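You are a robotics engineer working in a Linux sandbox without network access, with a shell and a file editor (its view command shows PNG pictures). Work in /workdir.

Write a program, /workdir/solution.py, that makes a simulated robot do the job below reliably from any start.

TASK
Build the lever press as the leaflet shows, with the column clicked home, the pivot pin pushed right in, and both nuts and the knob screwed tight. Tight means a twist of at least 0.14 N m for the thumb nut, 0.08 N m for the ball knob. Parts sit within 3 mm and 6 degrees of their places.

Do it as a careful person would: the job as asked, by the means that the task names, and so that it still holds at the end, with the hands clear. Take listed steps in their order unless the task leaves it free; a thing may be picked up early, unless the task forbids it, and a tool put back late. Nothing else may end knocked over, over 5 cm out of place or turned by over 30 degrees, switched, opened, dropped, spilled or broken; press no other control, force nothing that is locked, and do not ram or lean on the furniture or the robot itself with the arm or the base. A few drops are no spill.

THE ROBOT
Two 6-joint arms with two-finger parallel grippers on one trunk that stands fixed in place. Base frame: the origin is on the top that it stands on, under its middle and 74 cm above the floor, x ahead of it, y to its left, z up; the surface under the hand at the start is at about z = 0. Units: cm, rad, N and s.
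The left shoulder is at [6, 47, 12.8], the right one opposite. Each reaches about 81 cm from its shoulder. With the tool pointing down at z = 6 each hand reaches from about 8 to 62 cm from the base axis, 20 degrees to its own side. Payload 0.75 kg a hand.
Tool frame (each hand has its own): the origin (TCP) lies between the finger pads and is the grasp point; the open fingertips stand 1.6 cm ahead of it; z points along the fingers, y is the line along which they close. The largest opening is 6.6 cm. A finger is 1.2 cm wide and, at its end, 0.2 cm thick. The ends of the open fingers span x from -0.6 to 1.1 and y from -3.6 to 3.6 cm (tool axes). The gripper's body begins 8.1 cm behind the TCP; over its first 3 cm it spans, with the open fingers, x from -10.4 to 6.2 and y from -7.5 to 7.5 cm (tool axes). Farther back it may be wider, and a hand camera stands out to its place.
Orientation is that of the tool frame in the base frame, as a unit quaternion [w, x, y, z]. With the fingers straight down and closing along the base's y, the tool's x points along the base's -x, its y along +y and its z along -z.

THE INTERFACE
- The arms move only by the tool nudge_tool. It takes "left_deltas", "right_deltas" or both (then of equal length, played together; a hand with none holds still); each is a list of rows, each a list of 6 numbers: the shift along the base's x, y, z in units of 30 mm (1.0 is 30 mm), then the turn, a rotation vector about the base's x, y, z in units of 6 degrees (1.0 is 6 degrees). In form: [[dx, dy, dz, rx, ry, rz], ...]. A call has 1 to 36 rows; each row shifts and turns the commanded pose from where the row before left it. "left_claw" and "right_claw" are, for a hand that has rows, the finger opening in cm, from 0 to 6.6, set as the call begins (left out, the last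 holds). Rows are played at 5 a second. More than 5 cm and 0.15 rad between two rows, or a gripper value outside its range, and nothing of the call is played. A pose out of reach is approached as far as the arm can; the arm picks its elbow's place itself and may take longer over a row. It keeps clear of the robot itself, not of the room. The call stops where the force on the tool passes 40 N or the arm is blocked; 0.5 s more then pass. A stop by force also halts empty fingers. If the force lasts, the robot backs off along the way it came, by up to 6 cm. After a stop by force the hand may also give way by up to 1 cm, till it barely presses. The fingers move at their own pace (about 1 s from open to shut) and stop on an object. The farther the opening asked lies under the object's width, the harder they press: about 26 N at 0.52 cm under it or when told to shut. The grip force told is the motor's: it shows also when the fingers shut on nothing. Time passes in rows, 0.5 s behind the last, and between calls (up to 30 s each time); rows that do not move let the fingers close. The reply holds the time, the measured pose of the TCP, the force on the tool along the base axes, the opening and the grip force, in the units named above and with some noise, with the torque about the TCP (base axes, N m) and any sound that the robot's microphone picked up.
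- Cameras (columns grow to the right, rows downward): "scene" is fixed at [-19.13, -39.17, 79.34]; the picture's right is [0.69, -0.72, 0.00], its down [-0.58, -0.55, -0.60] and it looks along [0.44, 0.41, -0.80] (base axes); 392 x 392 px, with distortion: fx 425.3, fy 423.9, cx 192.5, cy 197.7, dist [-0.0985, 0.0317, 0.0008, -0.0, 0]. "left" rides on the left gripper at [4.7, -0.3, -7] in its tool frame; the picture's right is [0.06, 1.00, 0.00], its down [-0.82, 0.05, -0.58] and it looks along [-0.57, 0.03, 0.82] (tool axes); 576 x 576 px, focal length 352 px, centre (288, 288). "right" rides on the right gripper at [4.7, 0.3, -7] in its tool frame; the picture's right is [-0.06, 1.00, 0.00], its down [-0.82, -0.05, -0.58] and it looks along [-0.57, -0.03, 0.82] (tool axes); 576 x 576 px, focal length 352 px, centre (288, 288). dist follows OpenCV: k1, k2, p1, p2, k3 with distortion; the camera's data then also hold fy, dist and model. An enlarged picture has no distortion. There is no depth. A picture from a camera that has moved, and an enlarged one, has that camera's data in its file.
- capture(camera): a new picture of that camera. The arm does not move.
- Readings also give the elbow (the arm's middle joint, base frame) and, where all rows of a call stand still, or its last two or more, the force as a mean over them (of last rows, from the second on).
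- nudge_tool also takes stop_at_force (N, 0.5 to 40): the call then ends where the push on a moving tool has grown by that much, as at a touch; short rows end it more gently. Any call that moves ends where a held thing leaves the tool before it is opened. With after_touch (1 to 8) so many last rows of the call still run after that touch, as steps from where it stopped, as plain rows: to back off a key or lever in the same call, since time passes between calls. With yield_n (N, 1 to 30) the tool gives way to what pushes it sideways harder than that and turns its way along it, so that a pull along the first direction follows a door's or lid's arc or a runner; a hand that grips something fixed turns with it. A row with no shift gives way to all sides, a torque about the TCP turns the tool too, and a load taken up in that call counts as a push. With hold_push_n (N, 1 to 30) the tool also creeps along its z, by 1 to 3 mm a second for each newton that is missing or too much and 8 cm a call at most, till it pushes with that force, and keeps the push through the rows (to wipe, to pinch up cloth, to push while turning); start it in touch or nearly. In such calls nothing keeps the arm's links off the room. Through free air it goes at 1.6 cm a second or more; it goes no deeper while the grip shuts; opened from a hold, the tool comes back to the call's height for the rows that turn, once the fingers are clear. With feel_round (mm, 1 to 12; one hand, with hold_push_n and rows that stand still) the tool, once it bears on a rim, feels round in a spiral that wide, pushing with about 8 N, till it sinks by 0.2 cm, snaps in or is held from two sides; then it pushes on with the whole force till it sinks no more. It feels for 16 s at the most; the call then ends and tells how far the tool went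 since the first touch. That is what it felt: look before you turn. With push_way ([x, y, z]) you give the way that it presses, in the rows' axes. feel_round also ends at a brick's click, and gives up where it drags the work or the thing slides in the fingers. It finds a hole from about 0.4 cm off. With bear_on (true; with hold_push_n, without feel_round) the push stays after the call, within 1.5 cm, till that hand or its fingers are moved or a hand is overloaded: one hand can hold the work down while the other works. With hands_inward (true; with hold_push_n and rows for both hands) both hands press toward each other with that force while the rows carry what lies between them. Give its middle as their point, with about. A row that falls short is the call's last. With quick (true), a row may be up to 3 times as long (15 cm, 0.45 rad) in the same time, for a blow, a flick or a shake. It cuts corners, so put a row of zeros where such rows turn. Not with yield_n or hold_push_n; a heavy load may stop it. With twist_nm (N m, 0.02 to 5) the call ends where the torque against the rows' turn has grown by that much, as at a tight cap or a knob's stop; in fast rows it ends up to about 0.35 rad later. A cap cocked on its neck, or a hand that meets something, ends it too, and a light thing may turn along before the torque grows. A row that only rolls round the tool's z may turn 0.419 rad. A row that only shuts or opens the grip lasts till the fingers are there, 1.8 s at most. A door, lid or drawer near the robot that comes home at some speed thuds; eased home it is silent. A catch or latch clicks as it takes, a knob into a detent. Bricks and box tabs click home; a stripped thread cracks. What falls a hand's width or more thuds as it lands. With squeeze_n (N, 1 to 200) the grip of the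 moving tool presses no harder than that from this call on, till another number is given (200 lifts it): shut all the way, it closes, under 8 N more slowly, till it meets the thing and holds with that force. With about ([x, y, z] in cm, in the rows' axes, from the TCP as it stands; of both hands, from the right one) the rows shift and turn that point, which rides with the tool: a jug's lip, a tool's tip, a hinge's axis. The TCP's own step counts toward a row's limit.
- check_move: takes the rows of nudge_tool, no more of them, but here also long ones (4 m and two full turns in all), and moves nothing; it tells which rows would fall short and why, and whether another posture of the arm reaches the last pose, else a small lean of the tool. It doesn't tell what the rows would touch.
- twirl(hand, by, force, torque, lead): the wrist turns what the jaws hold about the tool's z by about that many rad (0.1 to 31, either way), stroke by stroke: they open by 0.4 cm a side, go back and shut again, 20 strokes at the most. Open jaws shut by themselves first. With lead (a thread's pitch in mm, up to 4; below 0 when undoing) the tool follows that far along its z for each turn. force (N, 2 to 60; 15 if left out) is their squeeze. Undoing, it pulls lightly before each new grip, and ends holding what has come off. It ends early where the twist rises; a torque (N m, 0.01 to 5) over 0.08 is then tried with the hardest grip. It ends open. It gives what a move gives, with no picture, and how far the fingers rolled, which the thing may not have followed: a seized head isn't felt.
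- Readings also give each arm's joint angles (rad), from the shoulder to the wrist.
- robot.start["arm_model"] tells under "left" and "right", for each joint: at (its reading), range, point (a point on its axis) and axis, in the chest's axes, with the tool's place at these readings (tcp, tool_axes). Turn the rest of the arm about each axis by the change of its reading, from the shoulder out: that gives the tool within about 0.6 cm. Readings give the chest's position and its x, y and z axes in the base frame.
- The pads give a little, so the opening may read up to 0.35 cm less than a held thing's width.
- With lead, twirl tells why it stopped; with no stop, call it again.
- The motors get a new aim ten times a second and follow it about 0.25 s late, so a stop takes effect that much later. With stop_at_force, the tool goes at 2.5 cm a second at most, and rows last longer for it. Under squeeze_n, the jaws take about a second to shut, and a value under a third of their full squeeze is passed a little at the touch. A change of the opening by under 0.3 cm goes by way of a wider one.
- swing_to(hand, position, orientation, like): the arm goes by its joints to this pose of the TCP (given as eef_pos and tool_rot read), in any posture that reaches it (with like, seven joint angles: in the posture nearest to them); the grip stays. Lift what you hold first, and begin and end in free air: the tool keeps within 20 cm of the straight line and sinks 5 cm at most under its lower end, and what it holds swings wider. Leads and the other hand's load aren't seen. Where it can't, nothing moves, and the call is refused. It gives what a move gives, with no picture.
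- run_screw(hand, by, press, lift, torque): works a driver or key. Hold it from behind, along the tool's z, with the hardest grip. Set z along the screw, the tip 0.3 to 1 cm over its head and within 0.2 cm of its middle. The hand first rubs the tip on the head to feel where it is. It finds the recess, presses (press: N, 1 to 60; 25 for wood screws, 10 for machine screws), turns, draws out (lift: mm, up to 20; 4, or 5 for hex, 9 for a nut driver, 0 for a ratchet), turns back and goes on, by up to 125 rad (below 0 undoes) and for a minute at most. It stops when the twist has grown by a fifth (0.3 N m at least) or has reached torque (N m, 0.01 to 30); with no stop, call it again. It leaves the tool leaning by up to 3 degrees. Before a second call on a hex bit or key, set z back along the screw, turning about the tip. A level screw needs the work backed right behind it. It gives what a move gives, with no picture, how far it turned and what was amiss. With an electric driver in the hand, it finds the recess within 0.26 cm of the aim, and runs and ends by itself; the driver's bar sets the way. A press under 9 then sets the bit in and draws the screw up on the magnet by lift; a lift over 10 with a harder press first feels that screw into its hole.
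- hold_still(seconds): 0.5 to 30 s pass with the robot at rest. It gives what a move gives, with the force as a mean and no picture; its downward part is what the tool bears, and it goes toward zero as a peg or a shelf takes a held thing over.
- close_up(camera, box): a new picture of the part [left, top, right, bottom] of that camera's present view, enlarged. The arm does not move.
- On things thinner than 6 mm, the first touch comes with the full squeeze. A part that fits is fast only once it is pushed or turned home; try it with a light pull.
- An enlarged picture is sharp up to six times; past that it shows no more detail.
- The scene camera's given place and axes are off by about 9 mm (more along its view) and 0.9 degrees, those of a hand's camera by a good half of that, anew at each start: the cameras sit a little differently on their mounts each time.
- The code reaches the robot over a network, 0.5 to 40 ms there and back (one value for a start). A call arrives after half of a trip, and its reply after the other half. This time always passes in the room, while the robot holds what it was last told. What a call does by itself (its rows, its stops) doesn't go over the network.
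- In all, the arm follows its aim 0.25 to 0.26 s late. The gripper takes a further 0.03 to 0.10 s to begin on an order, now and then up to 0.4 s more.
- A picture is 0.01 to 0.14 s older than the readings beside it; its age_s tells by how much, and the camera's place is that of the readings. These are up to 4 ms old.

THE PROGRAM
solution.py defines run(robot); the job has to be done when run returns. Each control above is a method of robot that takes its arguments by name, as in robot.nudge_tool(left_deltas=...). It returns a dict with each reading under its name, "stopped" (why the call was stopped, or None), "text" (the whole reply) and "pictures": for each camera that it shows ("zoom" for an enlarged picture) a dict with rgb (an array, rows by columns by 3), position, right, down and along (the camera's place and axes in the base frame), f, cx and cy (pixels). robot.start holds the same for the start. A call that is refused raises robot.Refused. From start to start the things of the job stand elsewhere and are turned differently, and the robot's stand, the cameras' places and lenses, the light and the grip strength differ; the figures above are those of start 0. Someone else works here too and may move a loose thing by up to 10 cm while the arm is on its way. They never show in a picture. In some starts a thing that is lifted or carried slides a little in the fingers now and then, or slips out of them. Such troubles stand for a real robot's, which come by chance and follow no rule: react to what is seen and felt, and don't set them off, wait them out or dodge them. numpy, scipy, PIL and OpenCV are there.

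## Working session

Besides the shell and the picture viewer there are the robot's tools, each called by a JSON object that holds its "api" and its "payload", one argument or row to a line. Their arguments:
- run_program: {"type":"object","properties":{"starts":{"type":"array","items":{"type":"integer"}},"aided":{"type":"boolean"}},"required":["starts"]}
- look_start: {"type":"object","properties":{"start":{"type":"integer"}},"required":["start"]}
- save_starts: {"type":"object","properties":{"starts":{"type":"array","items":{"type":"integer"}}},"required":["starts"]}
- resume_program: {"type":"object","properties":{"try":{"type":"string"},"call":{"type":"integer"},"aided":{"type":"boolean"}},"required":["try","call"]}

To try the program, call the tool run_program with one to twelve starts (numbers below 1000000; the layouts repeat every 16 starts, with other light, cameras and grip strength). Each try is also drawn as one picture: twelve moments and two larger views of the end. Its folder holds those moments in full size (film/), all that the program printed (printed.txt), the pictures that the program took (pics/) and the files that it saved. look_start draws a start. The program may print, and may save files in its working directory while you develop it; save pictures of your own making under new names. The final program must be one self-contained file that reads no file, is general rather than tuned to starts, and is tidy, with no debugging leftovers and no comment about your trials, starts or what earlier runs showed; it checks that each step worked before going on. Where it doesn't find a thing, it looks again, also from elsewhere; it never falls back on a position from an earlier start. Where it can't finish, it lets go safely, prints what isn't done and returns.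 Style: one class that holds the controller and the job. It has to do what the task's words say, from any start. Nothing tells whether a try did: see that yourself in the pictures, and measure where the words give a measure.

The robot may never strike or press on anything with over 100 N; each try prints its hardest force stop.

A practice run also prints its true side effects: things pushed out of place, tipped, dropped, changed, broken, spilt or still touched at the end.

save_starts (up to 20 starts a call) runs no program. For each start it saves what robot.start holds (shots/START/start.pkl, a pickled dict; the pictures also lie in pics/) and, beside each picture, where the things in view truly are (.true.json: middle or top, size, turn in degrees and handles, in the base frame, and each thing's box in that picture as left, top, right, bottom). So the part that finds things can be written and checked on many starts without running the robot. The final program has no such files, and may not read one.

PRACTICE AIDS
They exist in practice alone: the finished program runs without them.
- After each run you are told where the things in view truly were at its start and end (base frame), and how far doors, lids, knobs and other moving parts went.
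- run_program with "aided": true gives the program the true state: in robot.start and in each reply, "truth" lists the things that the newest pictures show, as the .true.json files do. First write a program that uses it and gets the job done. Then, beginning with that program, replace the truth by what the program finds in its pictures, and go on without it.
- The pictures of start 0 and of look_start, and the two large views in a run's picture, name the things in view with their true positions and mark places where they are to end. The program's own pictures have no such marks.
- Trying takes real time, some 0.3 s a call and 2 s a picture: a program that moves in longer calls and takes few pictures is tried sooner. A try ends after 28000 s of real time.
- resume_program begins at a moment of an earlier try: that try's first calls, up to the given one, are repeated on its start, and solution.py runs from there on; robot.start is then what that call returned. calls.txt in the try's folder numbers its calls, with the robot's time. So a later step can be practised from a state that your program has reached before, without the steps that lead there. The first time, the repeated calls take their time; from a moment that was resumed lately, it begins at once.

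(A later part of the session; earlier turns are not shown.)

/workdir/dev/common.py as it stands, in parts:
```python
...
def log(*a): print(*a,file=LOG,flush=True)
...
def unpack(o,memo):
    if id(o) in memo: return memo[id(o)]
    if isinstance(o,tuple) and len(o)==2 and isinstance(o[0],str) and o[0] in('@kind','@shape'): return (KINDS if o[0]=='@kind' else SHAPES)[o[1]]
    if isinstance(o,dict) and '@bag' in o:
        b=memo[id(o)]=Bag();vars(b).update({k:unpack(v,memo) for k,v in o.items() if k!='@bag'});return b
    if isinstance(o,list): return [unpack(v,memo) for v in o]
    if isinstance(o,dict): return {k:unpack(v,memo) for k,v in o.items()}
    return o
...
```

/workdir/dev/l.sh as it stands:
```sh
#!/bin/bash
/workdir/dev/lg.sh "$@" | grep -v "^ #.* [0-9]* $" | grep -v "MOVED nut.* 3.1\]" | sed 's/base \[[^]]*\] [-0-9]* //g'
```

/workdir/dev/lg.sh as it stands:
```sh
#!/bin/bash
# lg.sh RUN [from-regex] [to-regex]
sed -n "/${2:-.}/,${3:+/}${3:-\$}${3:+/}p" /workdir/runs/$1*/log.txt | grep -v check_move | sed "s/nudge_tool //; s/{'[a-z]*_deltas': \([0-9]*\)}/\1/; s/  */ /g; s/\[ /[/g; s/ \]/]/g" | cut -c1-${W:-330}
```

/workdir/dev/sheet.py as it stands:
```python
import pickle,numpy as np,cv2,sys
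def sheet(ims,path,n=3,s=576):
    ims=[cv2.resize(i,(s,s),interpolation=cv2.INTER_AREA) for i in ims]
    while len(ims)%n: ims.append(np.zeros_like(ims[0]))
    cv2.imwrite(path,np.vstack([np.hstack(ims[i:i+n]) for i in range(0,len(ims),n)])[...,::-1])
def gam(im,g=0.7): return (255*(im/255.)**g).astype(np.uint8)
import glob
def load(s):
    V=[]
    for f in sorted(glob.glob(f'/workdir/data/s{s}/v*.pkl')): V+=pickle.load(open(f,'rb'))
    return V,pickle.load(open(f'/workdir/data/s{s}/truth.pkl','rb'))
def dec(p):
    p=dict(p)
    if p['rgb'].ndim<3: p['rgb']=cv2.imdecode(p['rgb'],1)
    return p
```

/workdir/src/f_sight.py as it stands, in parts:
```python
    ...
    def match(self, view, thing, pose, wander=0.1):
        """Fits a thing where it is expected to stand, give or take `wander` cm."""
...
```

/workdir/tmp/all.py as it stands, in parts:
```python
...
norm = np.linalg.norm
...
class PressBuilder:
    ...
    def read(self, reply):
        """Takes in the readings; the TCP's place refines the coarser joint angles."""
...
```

```bash
cd /workdir; dev/l.sh 058_start24 "CHECKPOINT pre" | grep -E "=====|MOVED|SLIP|SETBACK|SLID|found|slid|stopped|thud|crack|Error|CHECKPOINT|refused" | cut -c1-200 | head -70
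```

```text
CHECKPOINT pre real 613 cpu 122 655
 ===== ram right 4.2 (0, 0) False True
 SETBACK the ram is not where it was
 found base 0.64 [16.54 -4.21 1.96] [-0. -0. 0.99]
 found truly [16.7, -4.3, 1.9] yaw -132.0 tilt 0 believed tilt 7
 found ram 0.61 [2.84 -18.69 0.83] [-1. -0. 0.07]
 found truly [2.9, -18.6, 0.8] yaw -42.0 tilt 86 believed tilt 86
 found base 0.69 [16.57 -4.14 1.9] [-0. -0. 1.]
 found truly [16.7, -4.3, 1.9] yaw -132.0 tilt 0 believed tilt 0
 found spring 0.68 [1.04 13.44 1.] [-1. 0. -0.]
 found truly [1.0, 13.3, 1.0] yaw 21.0 tilt 90 believed tilt 90
 MOVED base #817..818 [16.7 -4.3 1.9] -132.0 -> [13. -1.5 2.8] -157.0 tilt 9 tools [22. 38. 27.] [26. -10. 9.]
 MOVED head #817..818 [18.5 -2.3 14.8] -132.0 -> [15.1 1.5 15.5] -158.0 tilt 9 tools [22. 38. 27.] [26. -10. 9.]
 MOVED bush #817..818 [16.4 -4.7 12.2] 124.0 -> [12.1 0. 13.1] 108.0 tilt 12 tools [22. 38. 27.] [26. -10. 9.]
 MOVED column #817..818 [20.7 0.2 7.] -132.0 -> [18.3 1.5 7.7] -157.0 tilt 9 tools [22. 38. 27.] [26. -10. 9.]
 #818 r t=1259 36 [14.75 -2.18 16.12] F [1.8 1.6 5.] w 6.37 0 stopped in row 31 (right hand): the force on the tool passed its limit at 40 N (the readings are from after the stop)
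 SETBACK the right arm was stopped on its way
 MOVED head #824..825 [15. 1.2 15.4] -158.0 -> [15.5 -0.7 14.8] -157.0 tilt 1 tools [22. 38. 27.] [15. -3. 16.]
 MOVED bush #824..825 [12.1 -0.4 13.] 109.0 -> [12.5 -1.9 12.2] 110.0 tilt 1 tools [22. 38. 27.] [15. -3. 16.]
 MOVED column #824..825 [18.3 1.4 7.6] -157.0 -> [18.6 0.5 7.] -157.0 tilt 0 tools [22. 38. 27.] [15. -3. 16.]
 found base 0.6 [12.89 -1.65 1.9] [-0. -0. 1.]
 found truly [13.0, -1.8, 1.9] yaw -157.0 tilt 0 believed tilt 0
 MOVED head #855..856 [15.5 -0.8 14.8] -157.0 -> [14.6 1.3 15.3] -157.0 tilt 10 tools [22. 38. 27.] [20. -12. 27.]
 MOVED bush #855..856 [12.6 -2. 12.2] 111.0 -> [11.8 -0.3 12.7] 111.0 tilt 10 tools [22. 38. 27.] [20. -12. 27.]
 MOVED column #855..856 [18.6 0.5 7.] -157.0 -> [18.2 1.5 7.6] -157.0 tilt 8 tools [22. 38. 27.] [20. -12. 27.]
 MOVED head #860..861 [14.6 1.3 15.3] -157.0 -> [15.5 -0.7 14.8] -157.0 tilt 1 tools [22. 38. 27.] [11. -5. 14.]
 MOVED bush #860..861 [11.8 -0.3 12.7] 111.0 -> [12.5 -1.9 12.2] 112.0 tilt 1 tools [22. 38. 27.] [11. -5. 14.]
 MOVED column #860..861 [18.2 1.5 7.6] -157.0 -> [18.6 0.5 7.] -157.0 tilt 0 tools [22. 38. 27.] [11. -5. 14.]
 SETBACK the bush is nowhere to be seen
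 found base 0.56 [12.89 -1.65 1.9] [-0. -0. 1.]
 found truly [13.0, -1.8, 1.9] yaw -157.0 tilt 0 believed tilt 0
 #1128 r t=1773 18 [9.19 1.17 15.53] F [-1.4 8.5 10.4] w 6.58 0 stopped in row 17 (right hand): the force on the tool passed its limit at 40 N (the readings are from after the stop)
 #1130 r t=1776 7 [9.2 1.22 15.55] F [-0.3 -0.9 1.3] w 6.59 0 stopped in row 6 (right hand): the force on the tool passed its limit at 44 N (the readings are from after the stop)
 SETBACK the right arm was stopped on its way
 found base 0.6 [12.89 -1.65 1.9] [-0. -0. 1.]
 found truly [13.1, -1.7, 1.9] yaw -157.0 tilt 0 believed tilt 0
 MOVED base #1190..1191 [13.1 -1.7 1.9] -157.0 -> [9.1 -3.4 1.9] -164.0 tilt 0 tools [22. 37. 27.] [24. 1. 10.]
 MOVED head #1190..1191 [15.5 -0.6 14.8] -157.0 -> [11.7 -2.7 14.8] -164.0 tilt 1 tools [22. 37. 27.] [24. 1. 10.]
 MOVED bush #1190..1191 [12.6 -1.8 12.2] 106.0 -> [8.6 -3.6 12.1] 101.0 tilt 1 tools [22. 37. 27.] [24. 1. 10.]
 MOVED column #1190..1191 [18.6 0.7 7.] -157.0 -> [14.9 -1.8 7.] -164.0 tilt 0 tools [22. 37. 27.] [24. 1. 10.]
 #1194 r t=1876 23 [13.09 -3.45 16.6] F [-4. -13.2 -3.] w 6.6 0 stopped in row 7 (right hand): the force on the tool passed its limit at 40 N (the readings are from after the stop)
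 SETBACK the right arm was stopped on its way
 found base 0.61 [9.07 -3.9 1.9] [-0. 0. 1.]
 found truly [9.1, -3.5, 1.9] yaw -164.0 tilt 0 believed tilt 0
 MOVED base #1220..1221 [9.1 -3.5 1.9] -164.0 -> [9.6 -8.4 2.] 171.0 tilt 1 tools [23. 38. 27.] [16. -0. 12.]
 MOVED head #1220..1221 [11.7 -2.8 14.8] -164.0 -> [12.1 -9.7 14.9] 173.0 tilt 4 tools [23. 38. 27.] [16. -0. 12.]
 MOVED bush #1220..1221 [8.6 -3.6 12.2] 106.0 -> [8.9 -9.1 12.4] 84.0 tilt 4 tools [23. 38. 27.] [16. -0. 12.]
 MOVED column #1220..1221 [14.9 -1.8 7.] -164.0 -> [15.4 -9.6 7.2] 171.0 tilt 3 tools [23. 38. 27.] [16. -0. 12.]
 #1221 r t=1920 36 [13.72 -10.48 14.67] F [-0.8 -6.3 -5.9] w 6.6 0 heard: pop | stopped in row 12 (right hand): the force on the tool passed its limit at 44 N (the readings are from after the stop)
 SETBACK the right arm was stopped on its way
 found base 0.69 [9.4 -8.27 1.9] [-0. 0. 1.]
 found truly [9.6, -8.4, 1.9] yaw 171.0 tilt 0 believed tilt 0
 MOVED base #1245..1246 [9.6 -8.4 1.9] 171.0 -> [8.3 -8.6 1.9] 166.0 tilt 0 tools [23. 38. 27.] [17. -5. 12.]
 MOVED head #1245..1246 [12.2 -8.8 14.8] 171.0 -> [10.9 -9.2 14.8] 166.0 tilt 2 tools [23. 38. 27.] [17. -5. 12.]
 MOVED bush #1245..1246 [9.1 -8.4 12.2] 83.0 -> [7.8 -8.5 12.2] 78.0 tilt 2 tools [23. 38. 27.] [17. -5. 12.]
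 MOVED column #1245..1246 [15.5 -9.4 7.] 171.0 -> [14.2 -10. 7.] 166.0 tilt 0 tools [23. 38. 27.] [17. -5. 12.]
 #1246 r t=1962 36 [16.57 -6.54 16.1] F [3.2 -9.2 -2.8] w 6.58 0 stopped in row 16 (right hand): the arm was blocked (hand on something outside)
 SETBACK the right arm was stopped on its way
 MOVED base #1266..1267 [8.3 -8.6 1.9] 166.0 -> [1.2 -12.2 1.9] 127.0 tilt 0 tools [23. 38. 27.] [19. -9. 9.]
 MOVED head #1266..1267 [10.9 -9.2 14.8] 166.0 -> [2.7 -14.4 14.8] 127.0 tilt 2 tools [23. 38. 27.] [19. -9. 9.]
 MOVED bush #1266..1267 [7.8 -8.5 12.2] 78.0 -> [0.9 -11.8 12.2] 39.0 tilt 2 tools [23. 38. 27.] [19. -9. 9.]
 MOVED ram #1266..1267 [2.9 -18.6 0.8] -42.0 -> [-3.5 -21.4 0.8] 173.0 tilt 86 tools [23. 38. 27.] [19. -9. 9.]
 MOVED column #1266..1267 [14.2 -10. 7.] 166.0 -> [4.8 -17. 7.] 127.0 tilt 0 tools [23. 38. 27.] [19. -9. 9.]
 MOVED base #1267..1268 [1.2 -12.2 1.9] 127.0 -> [0.2 -12.5 1.9] 121.0 tilt 0 tools [23. 38. 27.] [1. -13. 20.]
 MOVED head #1267..1268 [2.7 -14.4 14.8] 127.0 -> [1.5 -14.8 14.8] 121.0 tilt 1 tools [23. 38. 27.] [1. -13. 20.]
 MOVED bush #1267..1268 [0.9 -11.8 12.2] 39.0 -> [-0.1 -12.1 12.2] 36.0 tilt 1 tools [23. 38. 27.] [1. -13. 20.]
 MOVED ram #1267..1268 [-3.5 -21.4 0.8] 173.0 -> [-4.6 -21.4 0.8] 10.0 tilt 86 tools [23. 38. 27.] [1. -13. 20.]
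 MOVED column #1267..1268 [4.8 -17. 7.] 127.0 -> [3.3 -17.6 7.] 121.0 tilt 0 tools [23. 38. 27.] [1. -13. 20.]
 #1268 r t=1994 8 [-1.05 -13.4 17.45] F [1. -3.9 -8.1] w 6.57 0 stopped in row 6 (right hand): the force on the tool passed its limit at 40 N (the readings are from after the stop)
 SETBACK the right arm was stopped on its way
```

```bash
cd /workdir; dev/lg.sh 058_start24 "found spring 0.68" "SETBACK the right arm was stopped" | cut -c1-200 | head -50
```

```text
 found spring 0.68 [1.04 13.44 1.] [-1. 0. -0.]
 found truly [1.0, 13.3, 1.0] yaw 21.0 tilt 90 believed tilt 90
 #789 l t=1209 36 [10.42 -0.13 25.06] F [-3.5 18.4 -8.2] w 6.59 0 
 #790 l t=1213 18 [15.62 -8.45 17.56] F [-5.9 23.4 -6.] w 6.59 0 
 fit#791 head 0.00 len 0 [0. 0. 0.] [-0. 0. 0.]
 #793 l t=1219 28 [22.35 37.12 26.95] F [8.8 -7.2 5.8] w 6.59 0 
 #795 r t=1225 25 [6.49 -9.22 12.48] F [0.6 2.2 6.9] w 6.58 0 
 fit#796 head 0.00 len 0 [0. 0. 0.] [-0. 0. 0.]
 #798 r t=1230 21 [16.59 -15.81 12.81] F [-0.3 0.3 6.9] w 6.58 0 
 fit#799 head 0.00 len 0 [0. 0. 0.] [-0. -0. -0.]
 gap [inf inf inf] TRUE [-0. 0.04 -0.05] yaw -104 tilt 1 z [10.3, 14.0] base [16.7, -4.3] -132 0
 #800 swing_to l t=1230 {} [22.27 37.2 26.91] F [3.8 -2.4 5.7] w 6.59 0 
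 #801 l t=1231 2 [22.28 37.2 26.9] F [4.1 -1.4 5.1] w 6.59 0 
 #802 l t=1232 2 [22.31 37.2 26.89] F [-0.3 -1.6 2.] w 6.59 0 
 #803 swing_to r t=1233 {} [16.53 -15.82 12.75] F [-2.3 -1.7 -2.5] w 6.58 0 
 #804 r t=1234 2 [16.54 -15.81 12.76] F [-2.1 -2. -0.6] w 6.58 0 
 #805 r t=1236 7 [16.66 -16.64 15.7] F [-0.7 3.5 -8.6] w 6.58 0 
 #806 r t=1238 6 [16.72 -16.59 21.67] F [1.2 1.9 -9.2] w 6.58 0 
 #808 r t=1241 13 [23.34 -13.96 27.73] F [-7.2 -12.6 -10.1] w 6.58 0 
 #809 r t=1242 2 [23.35 -13.95 27.75] F [-6.1 -10.8 -9.7] w 6.58 0 
 #812 r t=1246 17 [10.37 -12.74 9.41] F [1. 13.4 0.] w 6.58 0 
 #815 r t=1252 29 [25.6 -9.57 9.15] F [0.7 1.2 6.5] w 6.58 0 
 MOVED base #817..818 [16.7 -4.3 1.9] -132.0 -> [13. -1.5 2.8] -157.0 tilt 9 tools [22. 38. 27.] [26. -10. 9.]
 MOVED head #817..818 [18.5 -2.3 14.8] -132.0 -> [15.1 1.5 15.5] -158.0 tilt 9 tools [22. 38. 27.] [26. -10. 9.]
 MOVED bush #817..818 [16.4 -4.7 12.2] 124.0 -> [12.1 0. 13.1] 108.0 tilt 12 tools [22. 38. 27.] [26. -10. 9.]
 MOVED column #817..818 [20.7 0.2 7.] -132.0 -> [18.3 1.5 7.7] -157.0 tilt 9 tools [22. 38. 27.] [26. -10. 9.]
 #818 r t=1259 36 [14.75 -2.18 16.12] F [1.8 1.6 5.] w 6.37 0 stopped in row 31 (right hand): the force on the tool passed its limit at 40 N (the readings are from after the stop)
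 #819 swing_to r t=1260 {} [14.72 -2.2 16.1] F [0.8 -0.4 -0.5] w 6.4 0 
 SETBACK the right arm was stopped on its way
```

```bash
cd /workdir; for s in 27 30; do echo "### $s"; dev/l.sh 058_start$s "CHECKPOINT pre" | grep -E "TRIAL|gap|SETBACK|stopped|hook|cocked|wiggled|push" | sed 's/ z \[.*//' | cut -c1-150 | head -45; done
```

```text
### 27
 TRIAL 0 [0 0 0]
 cocked [-0.08 0.06 0.44] TRUE [-1.02 0.1 1.7] yaw 1 tilt 17
 hook [-0.21 -0.07 -0.1] TRUE [-0.18 -0. 1.] yaw 0 tilt 11
 hook [-0.2 -0.05 -0.04] TRUE [0.02 0.05 0.4] yaw 0 tilt 4
 hook [-0.05 -0.05 0.11] TRUE [0.21 0.1 -0.1] yaw 1 tilt 1
 gap [0.06] TRUE [0.21 0.1 -0.1] yaw 1 tilt 1
 TRIAL 1 [0.25 0. 0.]
 SETBACK the lever has slid in the fingers
 gap [0.03] TRUE [0.08 0.15 -0.1] yaw 60 tilt 1
 cocked [-0.07 -0.02 0.38] TRUE [-1.12 0.07 1.7] yaw 0 tilt 17
 hook [-0.14 -0.05 0.06] TRUE [-0.39 0.05 1.2] yaw 0 tilt 13
 hook [-0.14 -0.04 0.14] TRUE [-0.08 0.02 0.6] yaw 0 tilt 7
 hook [0.02 -0.03 0.1] TRUE [0.12 0.07 -0.1] yaw 0 tilt 0
 gap [0.04] TRUE [0.14 -0.02 -0.1] yaw 0 tilt 1
 TRIAL 2 [-0.25 0. 0.]
 cocked [-0.04 0.08 0.34] TRUE [-1.34 0.12 1.8] yaw 1 tilt 18
 hook [0.04 -0.02 0.09] TRUE [-0.39 0.05 1.3] yaw 1 tilt 15
 hook [0.05 0.02 0.06] TRUE [-0.1 0.12 0.7] yaw 1 tilt 8
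 hook [0.16 0.04 0.28] TRUE [-0.01 0.14 0.3] yaw 1 tilt 3
 gap [0.03] TRUE [0.12 0.07 -0.1] yaw 1 tilt 1
 TRIAL 3 [0.3 0. 0.25]
 cocked [-0.11 0.03 0.43] TRUE [-0.93 0.12 1.9] yaw 1 tilt 18
 hook [-0.32 -0.09 -0.29] TRUE [-0.2 0.1 1.] yaw 0 tilt 11
 hook [-0.33 -0.09 -0.13] TRUE [0.02 0.05 0.5] yaw 0 tilt 6
 hook [-0.17 -0.06 0.03] TRUE [0.12 0.07 0.1] yaw 0 tilt 2
 gap [0.06] TRUE [0.21 0.1 -0.1] yaw 0 tilt 1
 TRIAL 4 [-0.2 0. 0.25]
 cocked [0.05 -0.02 0.38] TRUE [-1.32 0.02 2.] yaw 1 tilt 19
 hook [-0.08 -0.06 0.09] TRUE [-0.59 -0. 1.5] yaw 0 tilt 18
 hook [-0. -0.02 0.08] TRUE [-0.2 0.1 0.9] yaw 0 tilt 10
 hook [0.12 -0.02 0.29] TRUE [-0.08 0.02 0.5] yaw 0 tilt 6
 gap [0.04] TRUE [0.12 0.07 -0.1] yaw 0 tilt 1
 push [1.32 1.44 1.53] TRUE [0.12 -1.38 0.] yaw 0 tilt 91
 push [0.32 0.26 0.29] TRUE [0.15 -0.24 0.] yaw 0 tilt 91
 push [-0.5 -0.13 0.02] TRUE [0.05 0.15 0.] yaw 0 tilt 90
 push [-0.75 -0.18 0.02] TRUE [0.05 0.15 0.] yaw 0 tilt 90
 gap [0.] TRUE [0.15 0.17 0.] yaw 0 tilt 91
### 30
 TRIAL 0 [0 0 0]
 cocked [-0. 0.03 0.44] TRUE [-1. 0. 1.8] yaw 0 tilt 17
 hook [-0.24 0.08 0.33] TRUE [-0.46 -0.02 1.4] yaw 0 tilt 17
 hook [-0.19 0.06 0.37] TRUE [-0.15 -0.01 0.9] yaw 0 tilt 10
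 hook [-0.07 0.03 0.59] TRUE [0.04 0.06 0.5] yaw 0 tilt 5
 gap [0.04] TRUE [0.17 0. -0.1] yaw 0 tilt 1
 TRIAL 1 [0.25 0. 0.]
 cocked [-0.02 0.02 0.47] TRUE [-0.78 -0.03 1.7] yaw 0 tilt 17
 hook [-0.45 0.08 0.24] TRUE [-0.37 0.02 1.3] yaw 1 tilt 15
 hook [-0.41 0.09 0.3] TRUE [-0.09 0.12 0.8] yaw 1 tilt 9
 hook [-0.23 0.1 0.43] TRUE [0.14 0.09 0.3] yaw 0 tilt 3
 gap [0.03] TRUE [0.17 0. -0.1] yaw 1 tilt 1
 TRIAL 2 [-0.25 0. 0.]
 cocked [-0.12 0.05 0.48] TRUE [-1.32 -0.01 1.7] yaw 0 tilt 17
 hook [-0.24 0.09 0.37] TRUE [-0.59 0.04 1.4] yaw 0 tilt 17
 hook [-0.13 0.1 0.57] TRUE [-0.24 -0.04 1.] yaw 0 tilt 12
 hook [0.04 0.08 0.74] TRUE [-0.05 0.03 0.6] yaw 0 tilt 7
 gap [0.03] TRUE [0.17 0. -0.1] yaw 1 tilt 1
 TRIAL 3 [0.3 0. 0.25]
 cocked [-0.07 0.05 0.55] TRUE [-0.78 -0.03 2.1] yaw 0 tilt 17
 hook [-0.47 0.08 -0.01] TRUE [-0.46 -0.02 1.3] yaw 0 tilt 15
 hook [-0.45 0.08 0.06] TRUE [-0.18 0.09 0.8] yaw 0 tilt 9
 hook [-0.31 0.1 0.22] TRUE [0.04 0.06 0.3] yaw 0 tilt 4
 gap [0.02] TRUE [0.08 -0.03 -0.1] yaw 0 tilt 1
 TRIAL 4 [-0.2 0. 0.25]
 cocked [-0.06 -0.01 0.46] TRUE [-1.32 -0.01 2.] yaw 0 tilt 17
 hook [-0.12 0.01 0.17] TRUE [-0.59 0.04 1.5] yaw 0 tilt 17
 hook [-0.1 0.02 0.26] TRUE [-0.27 0.05 1.] yaw 0 tilt 11
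 hook [0.02 -0.04 0.49] TRUE [-0.11 -0.1 0.6] yaw -1 tilt 7
 gap [0.03] TRUE [0.08 -0.03 -0.1] yaw 0 tilt 1
 push [1.38 1.5 1.58] TRUE [0.2 -1.55 0.1] yaw 1 tilt 89
 push [0.38 0.48 0.58] TRUE [0.14 -0.51 0.] yaw 1 tilt 88
 push [-0.5 0.26 0.44] TRUE [0.16 -0.28 0.1] yaw 1 tilt 88
 push [0.04 0.28 0.44] TRUE [0.16 -0.28 0.1] yaw 1 tilt 88
 push [-0.5 0.27 0.43] TRUE [0.16 -0.28 0.1] yaw 1 tilt 88
 push [0.03 0.23 0.43] TRUE [0.16 -0.28 0.1] yaw 1 tilt 88
 push [-0.5 0.26 0.43] TRUE [0.16 -0.28 0.1] yaw 1 tilt 88
 push [0.03 0.22 0.43] TRUE [0.16 -0.28 0.1] yaw 1 tilt 88
 push [-0.5 0.24 0.43] TRUE [0.16 -0.28 0.1] yaw 1 tilt 87
 push [0.03 -0.11 0.07] TRUE [0.16 0.03 0.1] yaw 0 tilt 88
 push [-0.5 -0.09 0.06] TRUE [0.16 0.03 0.1] yaw 0 tilt 88
 push [-0.75 -0.09 0.08] TRUE [0.16 0.03 0.1] yaw 0 tilt 88
 gap [0.12] TRUE [0.16 0.03 0.] yaw 0 tilt 91
```

```bash
cd /workdir; for s in 16 21 29; do echo "### $s"; dev/l.sh 058_start$s "CHECKPOINT pre" | grep -E "TRIAL|gap|SETBACK|stopped|hook|cocked|wiggled|push|MOVED|SLIP|SLID|=====" | sed 's/ z \[.*//' | cut -c1-170 | head -42; done
```

```text
### 16
 TRIAL 0 [0 0 0]
 ===== lever right 3.2 (0, 0) False False
 cocked [-0.04 -0.03 0.46] TRUE [-1.28 0.06 1.8] yaw 0 tilt 18
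 hook [-0.17 0.03 0.35] TRUE [-0.61 0.13 1.6] yaw 0 tilt 18
 hook [-0.12 0.04 0.4] TRUE [-0.25 0.12 1.] yaw 0 tilt 12
 hook [0.01 0.04 0.72] TRUE [-0.16 0.17 0.7] yaw 0 tilt 8
 MOVED lever #433..434 [24.7 1.2 19.1] 59.0 -> [24.8 1.4 18.3] 59.0 tilt 1 tools [22. 38. 27.] [24. 0. 19.]
 gap [0.11] TRUE [0.11 0.11 -0.1] yaw 1 tilt 1
 TRIAL 1 [0.25 0. 0.]
 ===== lever left 5.2 (0, 16) False False
 cocked [-0.04 0.01 0.68] TRUE [-0.83 0.11 2.1] yaw 0 tilt 17
 hook [-0.47 0.06 0.23] TRUE [-0.52 0.18 1.4] yaw 0 tilt 16
 hook [-0.61 0.09 0.73] TRUE [-0.44 0.23 1.4] yaw 0 tilt 16
 hook [-0.38 0.09 0.88] TRUE [-0.16 0.17 0.9] yaw 0 tilt 10
 MOVED lever #473..474 [24.6 1.1 19.3] 58.0 -> [24.8 1.4 18.3] 58.0 tilt 1 tools [24. 1. 20.] [22. -38. 27.]
 gap [0.07] TRUE [0.11 0.11 -0.1] yaw 0 tilt 1
 TRIAL 2 [-0.25 0. 0.]
 ===== lever left 5.2 (0, 16) False False
 cocked [-0.04 -0.03 0.6] TRUE [-1.41 0.1 1.9] yaw 0 tilt 18
 hook [-0.19 0.01 0.24] TRUE [-0.75 0.16 1.4] yaw 0 tilt 17
 hook [-0.23 0.01 0.75] TRUE [-0.61 0.13 1.4] yaw 0 tilt 17
 hook [-0.05 0. 1.03] TRUE [-0.47 0.1 1.1] yaw 0 tilt 12
 MOVED lever #511..512 [24.5 0.9 19.5] 58.0 -> [22.4 9.5 1.7] 4.0 tilt 84 tools [24. 1. 20.] [22. -38. 27.]
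 gap [inf inf inf] TRUE [5.71 6.43 -16.7] yaw -54 tilt 84
 SETBACK the lever is not home
 gap [inf inf inf] TRUE [5.71 6.43 -16.7] yaw -54 tilt 84
 gap [0.05] TRUE [-0.05 0.04 -0.1] yaw -166 tilt 1
 ===== lever left 18.4 (1, 80) False False
 cocked [-0.02 0.03 0.36] TRUE [-0.92 0.05 1.8] yaw 0 tilt 17
 hook [-0.36 0.12 0.22] TRUE [-0.39 0.15 1.3] yaw 2 tilt 14
 hook [-0.23 0.09 0.37] TRUE [-0.16 0.17 0.7] yaw 1 tilt 7
 hook [-0.07 -0.01 0.91] TRUE [0.03 0.05 0.4] yaw 1 tilt 4
 gap [0.08] TRUE [0.2 0.16 -0.1] yaw 2 tilt 1
 TRIAL 3 [0.3 0. 0.25]
 ===== lever left 5.2 (0, 16) False False
 cocked [0.08 0.01 0.71] TRUE [-0.69 0.07 2.3] yaw 0 tilt 17
 #654 l t=997 7 [24.83 1.17 19.74] F [-2.4 5.4 -4.3] w 1.19 29 stopped in row 7 (left hand): the force on the tool passed its limit at 40 N (the readings are from after t
 hook [-0.52 0.03 -0.] TRUE [-0.47 0.1 1.5] yaw 0 tilt 17
 hook [-0.64 0.08 0.49] TRUE [-0.47 0.1 1.4] yaw 0 tilt 16
 hook [-0.44 0.1 0.8] TRUE [-0.3 0.2 1.1] yaw 0 tilt 12
 MOVED lever #658..659 [24.5 1.1 19.5] 58.0 -> [27.7 3.6 3.2] 47.0 tilt 88 tools [24. 1. 20.] [22. -38. 27.]
 gap [inf inf inf] TRUE [3.52 -1.19 -15.2] yaw -11 tilt 88
### 21
 TRIAL 0 [0 0 0]
 ===== lever right 4.8 (0, 16) False False
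 cocked [0.03 0.01 0.55] TRUE [-1. 0. 2.] yaw 1 tilt 18
 hook [-0.43 -0.03 0.23] TRUE [-0.58 -0.02 1.5] yaw 0 tilt 17
 hook [-0.22 -0.01 0.04] TRUE [-0.15 -0.04 0.6] yaw 0 tilt 7
 hook [-0.09 0.02 0.17] TRUE [0.06 0.02 0.1] yaw 0 tilt 1
 gap [0.03] TRUE [0.06 0.02 -0.1] yaw 0 tilt 1
 TRIAL 1 [0.25 0. 0.]
 ===== lever right 3.9 (0, 0) False False
 cocked [-0.07 -0.04 0.42] TRUE [-1. 0. 1.8] yaw 1 tilt 17
 hook [-0.46 -0.07 0.29] TRUE [-0.5 0.04 1.5] yaw 0 tilt 17
 hook [-0.45 -0.09 0.46] TRUE [-0.29 -0.04 1.] yaw 0 tilt 12
 hook [-0.26 -0.06 0.5] TRUE [-0.08 0.02 0.4] yaw 0 tilt 5
 gap [0.04] TRUE [0.06 0.02 -0.1] yaw 0 tilt 1
 TRIAL 2 [-0.25 0. 0.]
 ===== lever right 3.9 (0, 0) False False
 cocked [-0.1 -0.02 0.51] TRUE [-1.42 0.02 1.8] yaw 1 tilt 17
 hook [-0.2 -0.03 0.32] TRUE [-0.72 -0.01 1.5] yaw 1 tilt 17
 hook [-0.22 -0.02 0.46] TRUE [-0.5 0.04 1.] yaw 1 tilt 12
 hook [-0.04 -0.04 0.69] TRUE [-0.22 0.03 0.6] yaw 1 tilt 6
 MOVED lever #534..535 [18.3 -2. 19.] 139.0 -> [3.6 8.4 0.6] -46.0 tilt 90 tools [22. 38. 27.] [19. -2. 19.]
 gap [inf inf inf] TRUE [17.66 2.14 -17.8] yaw 176 tilt 90
 SETBACK the lever is not home
 gap [inf inf inf] TRUE [17.66 2.14 -17.8] yaw 176 tilt 90
 gap [0.07] TRUE [-0. 0.04 -0.1] yaw 92 tilt 1
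 SETBACK there is no grip that takes the lever to its place
 SETBACK there is no grip that takes the lever to its place
 SETBACK there is no grip that takes the lever to its place
 SETBACK there is no grip that takes the lever to its place
 SETBACK there is no grip that takes the lever to its place
 SETBACK there is no grip that takes the lever to its place
 SETBACK there is no grip that takes the lever to its place
 SETBACK there is no grip that takes the lever to its place
 SETBACK there is no grip that takes the lever to its place
 TRIAL 3 [0.3 0. 0.25]
 SETBACK there is no grip that takes the lever to its place
 SETBACK there is no grip that takes the lever to its place
 SETBACK there is no grip that takes the lever to its place
 SETBACK there is no grip that takes the lever to its place
 SETBACK there is no grip that takes the lever to its place
 SETBACK there is no grip that takes the lever to its place
 SETBACK there is no grip that takes the lever to its place
### 29
 TRIAL 0 [0 0 0]
 ===== lever right 2.0 (0, 0) False False
 SLID TRUE [-2.63 -2.96 4.1] yaw 0 tilt 3
 cocked [-0.05 0.04 0.44] TRUE [-1.27 0.09 1.8] yaw 0 tilt 17
 hook [-0.19 0.06 0.28] TRUE [-0.6 0.09 1.5] yaw 0 tilt 18
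 hook [-0.09 0.08 0.31] TRUE [-0.2 0.18 0.9] yaw 0 tilt 11
 hook [0.03 0.04 0.38] TRUE [-0.02 0.05 0.4] yaw 0 tilt 5
 MOVED lever #390..391 [16.6 1.1 18.8] 63.0 -> [19.3 6.1 7.4] 57.0 tilt 63 tools [22. 37. 27.] [16. 0. 20.]
 gap [inf inf inf] TRUE [5.66 -0.08 -11.] yaw -6 tilt 63
 SETBACK the lever is not home
 gap [inf inf inf] TRUE [5.66 -0.08 -11.] yaw -6 tilt 63
 gap [0.04] TRUE [-0.01 0.14 -0.1] yaw -115 tilt 1
 ===== lever right 24.3 (1, -70) [-0. -1. 0. 12.3 -16.4 0.6] False
 SETBACK the lever is not where it was
 ===== lever left 7.6 (0, 8) [0. 0. 1. 12.3 18. -0.] False
 SETBACK the lever is not where it was
 ===== lever left 6.2 (0, 16) [0. 0. 1. 3.7 18. -0.] False
 SLID TRUE [5.93 0.28 -6.8] yaw -6 tilt 62
 MOVED lever #941..942 [31.1 2.7 2.4] 180.0 -> [31.6 3.1 1.6] -179.0 tilt 0 tools [33. 3. 2.] [22. -38. 27.]
 ===== lever left 6.2 (0, -8) [0. 0. 1. 35.72 -2.15 -0.] False
 ===== lever left 2.9 (0, 16) False False
 cocked [-0.01 0.06 0.33] TRUE [-1.05 0.09 1.7] yaw 0 tilt 18
 hook [-0.24 0.1 0.26] TRUE [-0.51 0.14 1.5] yaw 1 tilt 17
 hook [-0.36 0.13 0.78] TRUE [-0.42 0.18 1.4] yaw 1 tilt 16
 hook [-0.17 0.11 1.02] TRUE [-0.29 0.14 1.] yaw 0 tilt 11
 MOVED lever #1035..1036 [16.4 0.9 19.4] 63.0 -> [19. 6.1 7.5] 62.0 tilt 65 tools [16. 1. 20.] [22. -38. 27.]
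 gap [inf inf inf] TRUE [5.53 0.18 -10.9] yaw -1 tilt 65
 SETBACK the lever is not home
 gap [inf inf inf] TRUE [5.53 0.18 -10.9] yaw -1 tilt 65
 gap [0.06] TRUE [0.04 0.05 -0.1] yaw -115 tilt 1
 ===== lever left 5.7 (0, -8) [0. 0. 1. 28.28 2.15 -0.] False
 SLID TRUE [5.68 -13.54 -14.6] yaw -93 tilt 3
 ===== lever right 3.2 (0, 0) False False
 cocked [-0.06 0. 0.5] TRUE [-1.22 -0. 1.8] yaw 0 tilt 18
 hook [-0.21 0.08 0.36] TRUE [-0.51 0.14 1.5] yaw 0 tilt 18
 hook [-0.2 0.07 0.38] TRUE [-0.29 0.14 1.] yaw 0 tilt 11
 hook [-0.09 0.08 0.67] TRUE [-0.15 0.1 0.7] yaw 0 tilt 8
 MOVED lever #1199..1200 [16.5 0.9 19.1] 63.0 -> [16.7 1.3 18.3] 63.0 tilt 1 tools [22. 38. 27.] [16. 0. 19.]
 gap [0.04] TRUE [0.21 0.05 -0.1] yaw 0 tilt 1
 TRIAL 1 [0.25 0. 0.]
 ===== lever left 4.1 (0, 8) False False
 cocked [-0.04 -0.01 0.63] TRUE [-0.87 -0.04 2.1] yaw 0 tilt 18
```

```bash
cd /workdir; cat dev/off.py | head -30; python3 - <<'E'
exec(open('/workdir/dev/off.py').read())
import glob
for d,tag in [('058_start24','spring'),('058_start24','pre'),('058_start27','end'),('058_start29','end')]+[(x.split('/')[-1],'end') for x in sorted(glob.glob('runs/053_*'))]:
    try:
        s=unpack(pickle.load(open(f'runs/{d}/ck_{tag}.pkl','rb')),{})
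        print(d,tag,'%.1e'%max(abs(t.pose[:3,:3]@t.pose[:3,:3].T-np.eye(3)).max() for t in s['things'] if t.pose is not None))
    except Exception as e: print(d,e)
E
```

```text
import os,sys,glob,pickle,time
os.environ['OMP_NUM_THREADS']=os.environ['OPENBLAS_NUM_THREADS']='1'
sys.path.insert(0,'/workdir/dev')
from sheet import sheet,gam,dec
SRC=''.join(open(f).read() for f in sorted(glob.glob('/workdir/src/*.py')))+'\n'+open('/workdir/dev/tr.py').read()
open('/workdir/tmp/all.py','w').write(SRC);exec(compile(SRC,'/workdir/tmp/all.py','exec'))
np.set_printoptions(precision=2,suppress=True,linewidth=200)
def offline(s):
    D=pickle.load(open(f'/workdir/data/sv/{s}.pkl','rb'))
    R=Bag(start=pickle.load(open(f'/workdir/shots/{s%16}/start.pkl','rb')));b=PressBuilder(R);V=[]
    for d in D:
        R.capture=lambda camera:dict(text='',pictures={camera:dec(d['pic'])})
        b.read(d['st']);V.append(b.look(b.arms[d['h']=='right']))
    return b,V,all_truth(D)
def err(t,T,G):
    e=min((twist_of(inv(p)@G@t.pose) for n,p in T if n==t.name),key=lambda e:norm(e[:2]),default=np.full(6,np.nan))
    return norm(e[:2]),wrap(e[5],2*PI/t.kind.turns)/DEG if t.kind.turns else 0
def solved(s):
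    b,V,T=offline(s);it=iter(V);b.look=lambda a:next(it);b.drive=b.aim_at=lambda *a,**k:None;b.survey();return b,V,T
def ck(run,tag):
    import __main__;cwd=os.getcwd();os.chdir('/workdir/tmp');exec(open('/workdir/dev/common.py').read(),vars(__main__));os.chdir(cwd)
    b=__main__.Dev(Bag(start=None,Refused=KeyError),run,tag);b.allowed=b.set_claw=lambda *a,**k:True;return b
def looks(run):
    import json
    d=glob.glob(f'/workdir/runs/{run}*')[0];L=[]
    with open(d+'/looks.pkl','rb') as f:
        while True:
            try: L.append(pickle.load(f))
            except EOFError: break
    F=sorted((f for f in glob.glob(d+'/pics/*.png') if not os.path.basename(f).startswith('000')),key=lambda f:int(os.path.basename(f).split('_')[0]))
058_start24 name 'unpack' is not defined
058_start24 name 'unpack' is not defined
058_start27 name 'unpack' is not defined
058_start29 name 'unpack' is not defined
053_start16 name 'unpack' is not defined
053_start18 name 'unpack' is not defined
053_start20 name 'unpack' is not defined
053_start22 name 'unpack' is not defined
053_start24 name 'unpack' is not defined
053_start25 name 'unpack' is not defined
053_start26 name 'unpack' is not defined
053_start27 name 'unpack' is not defined
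053_start29 name 'unpack' is not defined
053_start30 name 'unpack' is not defined
053_start31 name 'unpack' is not defined
```

```bash
cd /workdir; for d in runs/05[0-8]_*; do awk -v d=$(basename $d) '/===== /{on=($2=="ram")} on&&/ wiggled/{w++; if(w==1)f=$0} on&&/ left /{l++} END{if(l)print d,"left",l,"wig",w+0,substr(f,1,70)}' $d/log.txt; done
```

```text
050_start17 left 5 wig 1    wiggled [-0.18  0.    6.25] TRUE [0.1  0.05 6.2 ] yaw 75 tilt 2 z [
050_start19 left 6 wig 0 
050_start21 left 5 wig 0 
050_start23 left 6 wig 1    wiggled [-0.05 -0.09  6.56] TRUE [-0.08  0.03  6.4 ] yaw 60 tilt 2 
050_start28 left 5 wig 1    wiggled [-0.02 -0.15  6.56] TRUE [ 0.16 -0.1   6.5 ] yaw 61 tilt 1 
052_start2 left 67 wig 0 
053_start16 left 6 wig 1    wiggled [-0.02 -0.19  0.43] TRUE [-0.09 -0.09  0.3 ] yaw -166 tilt 
053_start18 left 6 wig 1    wiggled [-0.18 -0.02  6.68] TRUE [0.1  0.01 6.5 ] yaw 90 tilt 1 z [
053_start20 left 6 wig 1    wiggled [-0.09 -0.12  0.28] TRUE [-0.  -0.   0.2] yaw -165 tilt 0 z
053_start22 left 5 wig 0 
053_start25 left 5 wig 0 
053_start26 left 7 wig 3    wiggled [-0.05 -0.02  0.19] TRUE [-0.    0.02 -0.1 ] yaw 44 tilt 1 
053_start27 left 5 wig 0 
053_start29 left 5 wig 2    wiggled [ 0.02 -0.14  6.77] TRUE [0.03 0.08 6.7 ] yaw -120 tilt 2 z
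053_start30 left 5 wig 1    wiggled [-0.07 -0.11  6.21] TRUE [ 0.17 -0.08  6.2 ] yaw 90 tilt 1 
053_start31 left 6 wig 2    wiggled [-0.07 -0.07  6.77] TRUE [ 0.01 -0.02  6.7 ] yaw 30 tilt 1 
057_start16 left 7 wig 1    wiggled [-0.02 -0.11  0.12] TRUE [-0.   -0.03  0.  ] yaw -165 tilt 
057_start19 left 5 wig 0 
057_start21 left 5 wig 0 
057_start23 left 6 wig 0 
057_start24 left 5 wig 1    wiggled [-0.04 -0.    6.16] TRUE [ 0.06 -0.04  6.1 ] yaw 45 tilt 0 
057_start27 left 5 wig 0 
057_start29 left 6 wig 1    wiggled [ 0.01 -0.16  3.22] TRUE [-0.05 -0.    3.2 ] yaw -120 tilt 
057_start30 left 5 wig 1    wiggled [-0.08 -0.13  6.22] TRUE [ 0.26 -0.04  6.2 ] yaw 90 tilt 0 
058_start16 left 6 wig 0 
058_start21 left 6 wig 0 
058_start24 left 3 wig 3    wiggled [ 0.01 -0.18  6.85] TRUE [-0.08 -0.02  6.8 ] yaw 45 tilt 3 
058_start27 left 5 wig 0 
058_start29 left 6 wig 0 
058_start30 left 6 wig 1    wiggled [-0.06 -0.08  1.1 ] TRUE [0.13 0.02 1.  ] yaw 91 tilt 0 z [
```

```bash
cd /workdir; python3 - <<'E'
import glob,pickle,numpy as np
for d,tag in [('058_start24','spring'),('058_start24','pre'),('058_start27','end'),('058_start29','end')]+[(x.split('/')[-1],'end') for x in sorted(glob.glob('runs/053_*'))]:
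    try:
        s=pickle.load(open(f'runs/{d}/ck_{tag}.pkl','rb'))
        print(d,tag,'%.1e'%max(abs(t['pose'][:3,:3]@t['pose'][:3,:3].T-np.eye(3)).max() for t in s['things'] if t['pose'] is not None))
    except Exception as e: print(d,e)
E
for s in 053_start18 053_start29 053_start31 050_start23 050_start28; do dev/l.sh $s "===== ram" "CHECKPOINT ram" | grep -E "settled|entered|left|wiggled" | sed 's/ z \[.*//' | head -7 | cut -c1-110; echo; done
```

```text
058_start24 spring 1.1e-13
058_start24 pre 1.6e-02
058_start27 end 2.2e-12
058_start29 end 4.6e-04
053_start16 end 7.4e-12
053_start18 end 5.3e-10
053_start20 end 4.9e-11
053_start22 end 5.6e-09
053_start24 end 7.0e-14
053_start25 end 4.0e-10
053_start26 end 1.8e-09
053_start27 end 7.3e-06
053_start29 end 4.5e-10
053_start30 end 6.9e-10
053_start31 end 8.2e-10
 settled [0.01 0.01 9.] TRUE [-0.1 0.01 8.9] yaw 90 tilt 1
 entered [-0.17 0.02 7.94] TRUE [0.1 0.01 7.8] yaw 90 tilt 1
 entered [-0.17 0.02 7.94] TRUE [0.1 0.01 7.8] yaw 90 tilt 1
 entered [-0.37 0.05 7.96] TRUE [0.1 0.01 7.8] yaw 90 tilt 1
 left [-0.13 -0.19 6.92] TRUE [-0.1 0.11 6.8] yaw 90 tilt 2
 wiggled [-0.18 -0.02 6.68] TRUE [0.1 0.01 6.5] yaw 90 tilt 1
 left [-0.08 0.03 5.11] TRUE [0. -0.09 5.] yaw 90 tilt 1

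 settled [0.04 0. 8.98] TRUE [0.03 0.08 8.9] yaw -120 tilt 1
 entered [-0.06 0.02 7.97] TRUE [0.05 0.18 7.8] yaw -120 tilt 1
 entered [-0.06 0.02 7.97] TRUE [0.05 0.18 7.8] yaw -120 tilt 1
 entered [0.03 -0.46 7.98] TRUE [0.05 0.18 7.8] yaw -120 tilt 1
 left [-0.05 -0.09 6.87] TRUE [0.15 0.16 6.8] yaw -120 tilt 3
 wiggled [0.02 -0.14 6.77] TRUE [0.03 0.08 6.7] yaw -120 tilt 2
 left [0.04 -0.12 5.12] TRUE [0.03 0.08 5.] yaw -120 tilt 1

 settled [0.03 0.02 8.99] TRUE [0.03 0.07 8.9] yaw 29 tilt 2
 entered [-0.12 0.15 8.08] TRUE [-0.11 -0.1 8.] yaw 29 tilt 2
 entered [-0.12 0.15 8.08] TRUE [-0.11 -0.1 8.] yaw 29 tilt 2
 entered [-0.11 0.15 8.1] TRUE [-0.11 -0.1 8.] yaw 29 tilt 2
 left [-0.17 0.04 6.86] TRUE [-0.11 -0.1 6.8] yaw 30 tilt 2
 wiggled [-0.07 -0.07 6.77] TRUE [0.01 -0.02 6.7] yaw 30 tilt 1
 left [-0.08 -0.1 5.17] TRUE [0.11 -0.05 5.1] yaw 29 tilt 1

 settled [0.03 -0. 8.96] TRUE [-0.08 0.03 8.9] yaw 59 tilt 0
 entered [-0.1 0.08 8.03] TRUE [-0.15 0.1 7.9] yaw 60 tilt 0
 entered [-0.1 0.08 8.03] TRUE [-0.15 0.1 7.9] yaw 60 tilt 0
 entered [-0.08 0.09 8.03] TRUE [-0.15 0.1 7.9] yaw 60 tilt 0
 left [-0.16 -0.03 6.81] TRUE [-0.23 0.16 6.7] yaw 60 tilt 1
 wiggled [-0.05 -0.09 6.56] TRUE [-0.08 0.03 6.4] yaw 60 tilt 2
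 left [-0.09 -0.06 5.] TRUE [-0.08 0.03 4.9] yaw 60 tilt 2

 settled [-0.04 -0.04 8.94] TRUE [-0. 0.02 8.8] yaw 61 tilt 1
 entered [-0.15 0.06 7.98] TRUE [-0.06 -0.07 7.9] yaw 61 tilt 1
 entered [-0.15 0.06 7.98] TRUE [-0.06 -0.07 7.9] yaw 61 tilt 1
 entered [-0.15 0.07 7.97] TRUE [-0.06 -0.07 7.9] yaw 61 tilt 1
 left [-0.14 -0.07 6.89] TRUE [-0.06 -0.07 6.8] yaw 61 tilt 2
 wiggled [-0.02 -0.15 6.56] TRUE [0.16 -0.1 6.5] yaw 61 tilt 1
 left [0.05 -0.04 4.9] TRUE [0.14 0.04 4.8] yaw 56 tilt 1
```

```bash
cd /workdir; cat > dev/drift.py <<'E'
import glob,re,sys,numpy as np
np.set_printoptions(precision=2,suppress=True)
R={}
for f in sorted(f for p in sys.argv[1:] for f in glob.glob(f'/workdir/runs/{p}*/log.txt')):
    name=None;last=None;wait=None
    for l in open(f):
        if '=====' in l: name=l.split()[1]
        m=re.match(r'\s+#\d+ (\w+) ([lr]) t=\d+ \{.*\} \[([^\]]*)\]',l)
        if m:
            p=np.array(m[3].split(),float);cur=(m[1],m[2],p)
            if wait is not None and wait[1]==m[2]:
                s=1 if m[2]=='r' else -1;r=wait[2][:2]-[6,-47*s];d=p-wait[2];n=np.linalg.norm(r);r/=n
                R.setdefault((name,m[2],wait[0]),[]).append([d[:2]@r,s*(r[0]*d[1]-r[1]*d[0]),d[2],n]);wait=None
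            last=cur
        if ' settled' in l: wait=last
for k,v in sorted(R.items()):
    v=np.array(v)
    if len(v)>2: print(k,len(v),'rad,tan,z,reach',np.median(v,0),'sd',v.std(0))
E
python3 dev/drift.py 053 057 058; head -c 1500 runs/058_start27/calls.txt | tail -c 900; ls runs/058_start27 | grep -v jpg
```

```text
('bush', 'r', 'swing_to') 21 rad,tan,z,reach [ 0.02  0.03 -1.14 46.32] sd [0.04 0.03 0.2  3.89]
('column', 'l', 'swing_to') 15 rad,tan,z,reach [ 0.03  0.03 -0.88 50.42] sd [0.06 0.05 0.31 4.51]
('column', 'r', 'swing_to') 8 rad,tan,z,reach [ 0.    0.05 -0.8  40.86] sd [0.04 0.04 0.31 5.27]
('guard', 'r', 'swing_to') 9 rad,tan,z,reach [ 0.01  0.02 -1.03 48.23] sd [0.06 0.08 0.27 6.12]
('head', 'l', 'swing_to') 13 rad,tan,z,reach [-0.09  0.07 -0.5  50.32] sd [0.03 0.04 0.17 2.78]
('head', 'r', 'swing_to') 13 rad,tan,z,reach [-0.02  0.05 -0.91 48.09] sd [0.09 0.04 0.34 6.42]
('knob', 'r', 'swing_to') 6 rad,tan,z,reach [ 0.    0.11 -0.94 42.74] sd [0.08 0.04 0.15 3.92]
('lever', 'l', 'swing_to') 22 rad,tan,z,reach [-0.02  0.08 -0.86 48.18] sd [0.03 0.04 0.25 0.91]
('lever', 'r', 'swing_to') 52 rad,tan,z,reach [-0.01  0.05 -0.97 46.  ] sd [0.09 0.04 0.22 5.04]
('nest', 'l', 'swing_to') 6 rad,tan,z,reach [ 0.05  0.04 -2.4  48.96] sd [0.03 0.02 0.03 2.43]
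('nest', 'r', 'swing_to') 3 rad,tan,z,reach [ 0.01  0.05 -2.36 45.67] sd [0.01 0.03 0.26 4.79]
('nut', 'l', 'swing_to') 13 rad,tan,z,reach [-0.02  0.03 -0.95 47.91] sd [0.08 0.07 0.22 2.69]
('nut', 'r', 'swing_to') 7 rad,tan,z,reach [-0.03  0.02 -0.99 43.26] sd [0.05 0.03 0.18 5.61]
('pin', 'r', 'swing_to') 12 rad,tan,z,reach [-0.36  0.07  0.07 49.23] sd [0.52 0.82 0.07 5.29]
('plate', 'l', 'swing_to') 7 rad,tan,z,reach [-0.02  0.07 -1.15 49.43] sd [0.05 0.04 0.21 2.25]
('plate', 'r', 'swing_to') 3 rad,tan,z,reach [-0.03  0.08 -1.17 47.41] sd [0.03 0.04 0.04 1.22]
('ram', 'r', 'swing_to') 23 rad,tan,z,reach [-0.03  0.09 -1.01 46.55] sd [0.06 0.04 0.06 4.06]
('spring', 'l', 'swing_to') 3 rad,tan,z,reach [-0.01  0.03 -0.97 49.33] sd [0.06 0.01 0.03 0.11]
('spring', 'r', 'swing_to') 25 rad,tan,z,reach [ 0.04  0.07 -0.79 45.95] sd [0.05 0.05 0.26 3.66]
.2 s capture
33 65.8 s nudge_tool
34 65.8 s capture
35 69.0 s nudge_tool
36 69.0 s capture
37 71.6 s nudge_tool
38 71.6 s capture
39 74.2 s nudge_tool
40 74.2 s capture
41 76.8 s nudge_tool
42 76.8 s capture
43 79.4 s nudge_tool
44 79.5 s capture
45 82.0 s nudge_tool
46 82.0 s capture
47 84.6 s nudge_tool
48 84.7 s capture
49 116.4 s nudge_tool
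50 116.4 s check_move
51 116.5 s check_move
52 118.9 s check_move
53 118.9 s check_move
54 143.8 s nudge_tool
55 143.9 s check_move
56 148.4 s nudge_tool
57 148.5 s capture
58 150.1 s nudge_tool
59 151.7 s nudge_tool
60 151.7 s capture
61 152.9 s nudge_tool
62 153.7 s swing_to
63 155.5 s nudge_tool
64 155.5 s capture
65 157.1 s nudge_tool
66 159.0 s nudge_tool
67 159.1 s capture
68 159.3 s check_move
69 165.5 s nudge_tool
70 165.5 s capture
71 167.1 s nudge_tool
72 168.8 s nudge_tool
73 169.8 s nudge_tool
74 171.4 s nudge_tool
75 173.7 s nudge_toocalls.txt
ck_bush.pkl
ck_column.pkl
ck_end.pkl
ck_head.pkl
ck_lever.pkl
ck_pin.pkl
ck_pre.pkl
ck_ram.pkl
ck_spring.pkl
ck_survey.pkl
film
film.png
log.txt
looks.pkl
pics
printed.txt
solution.py
start.pkl
```

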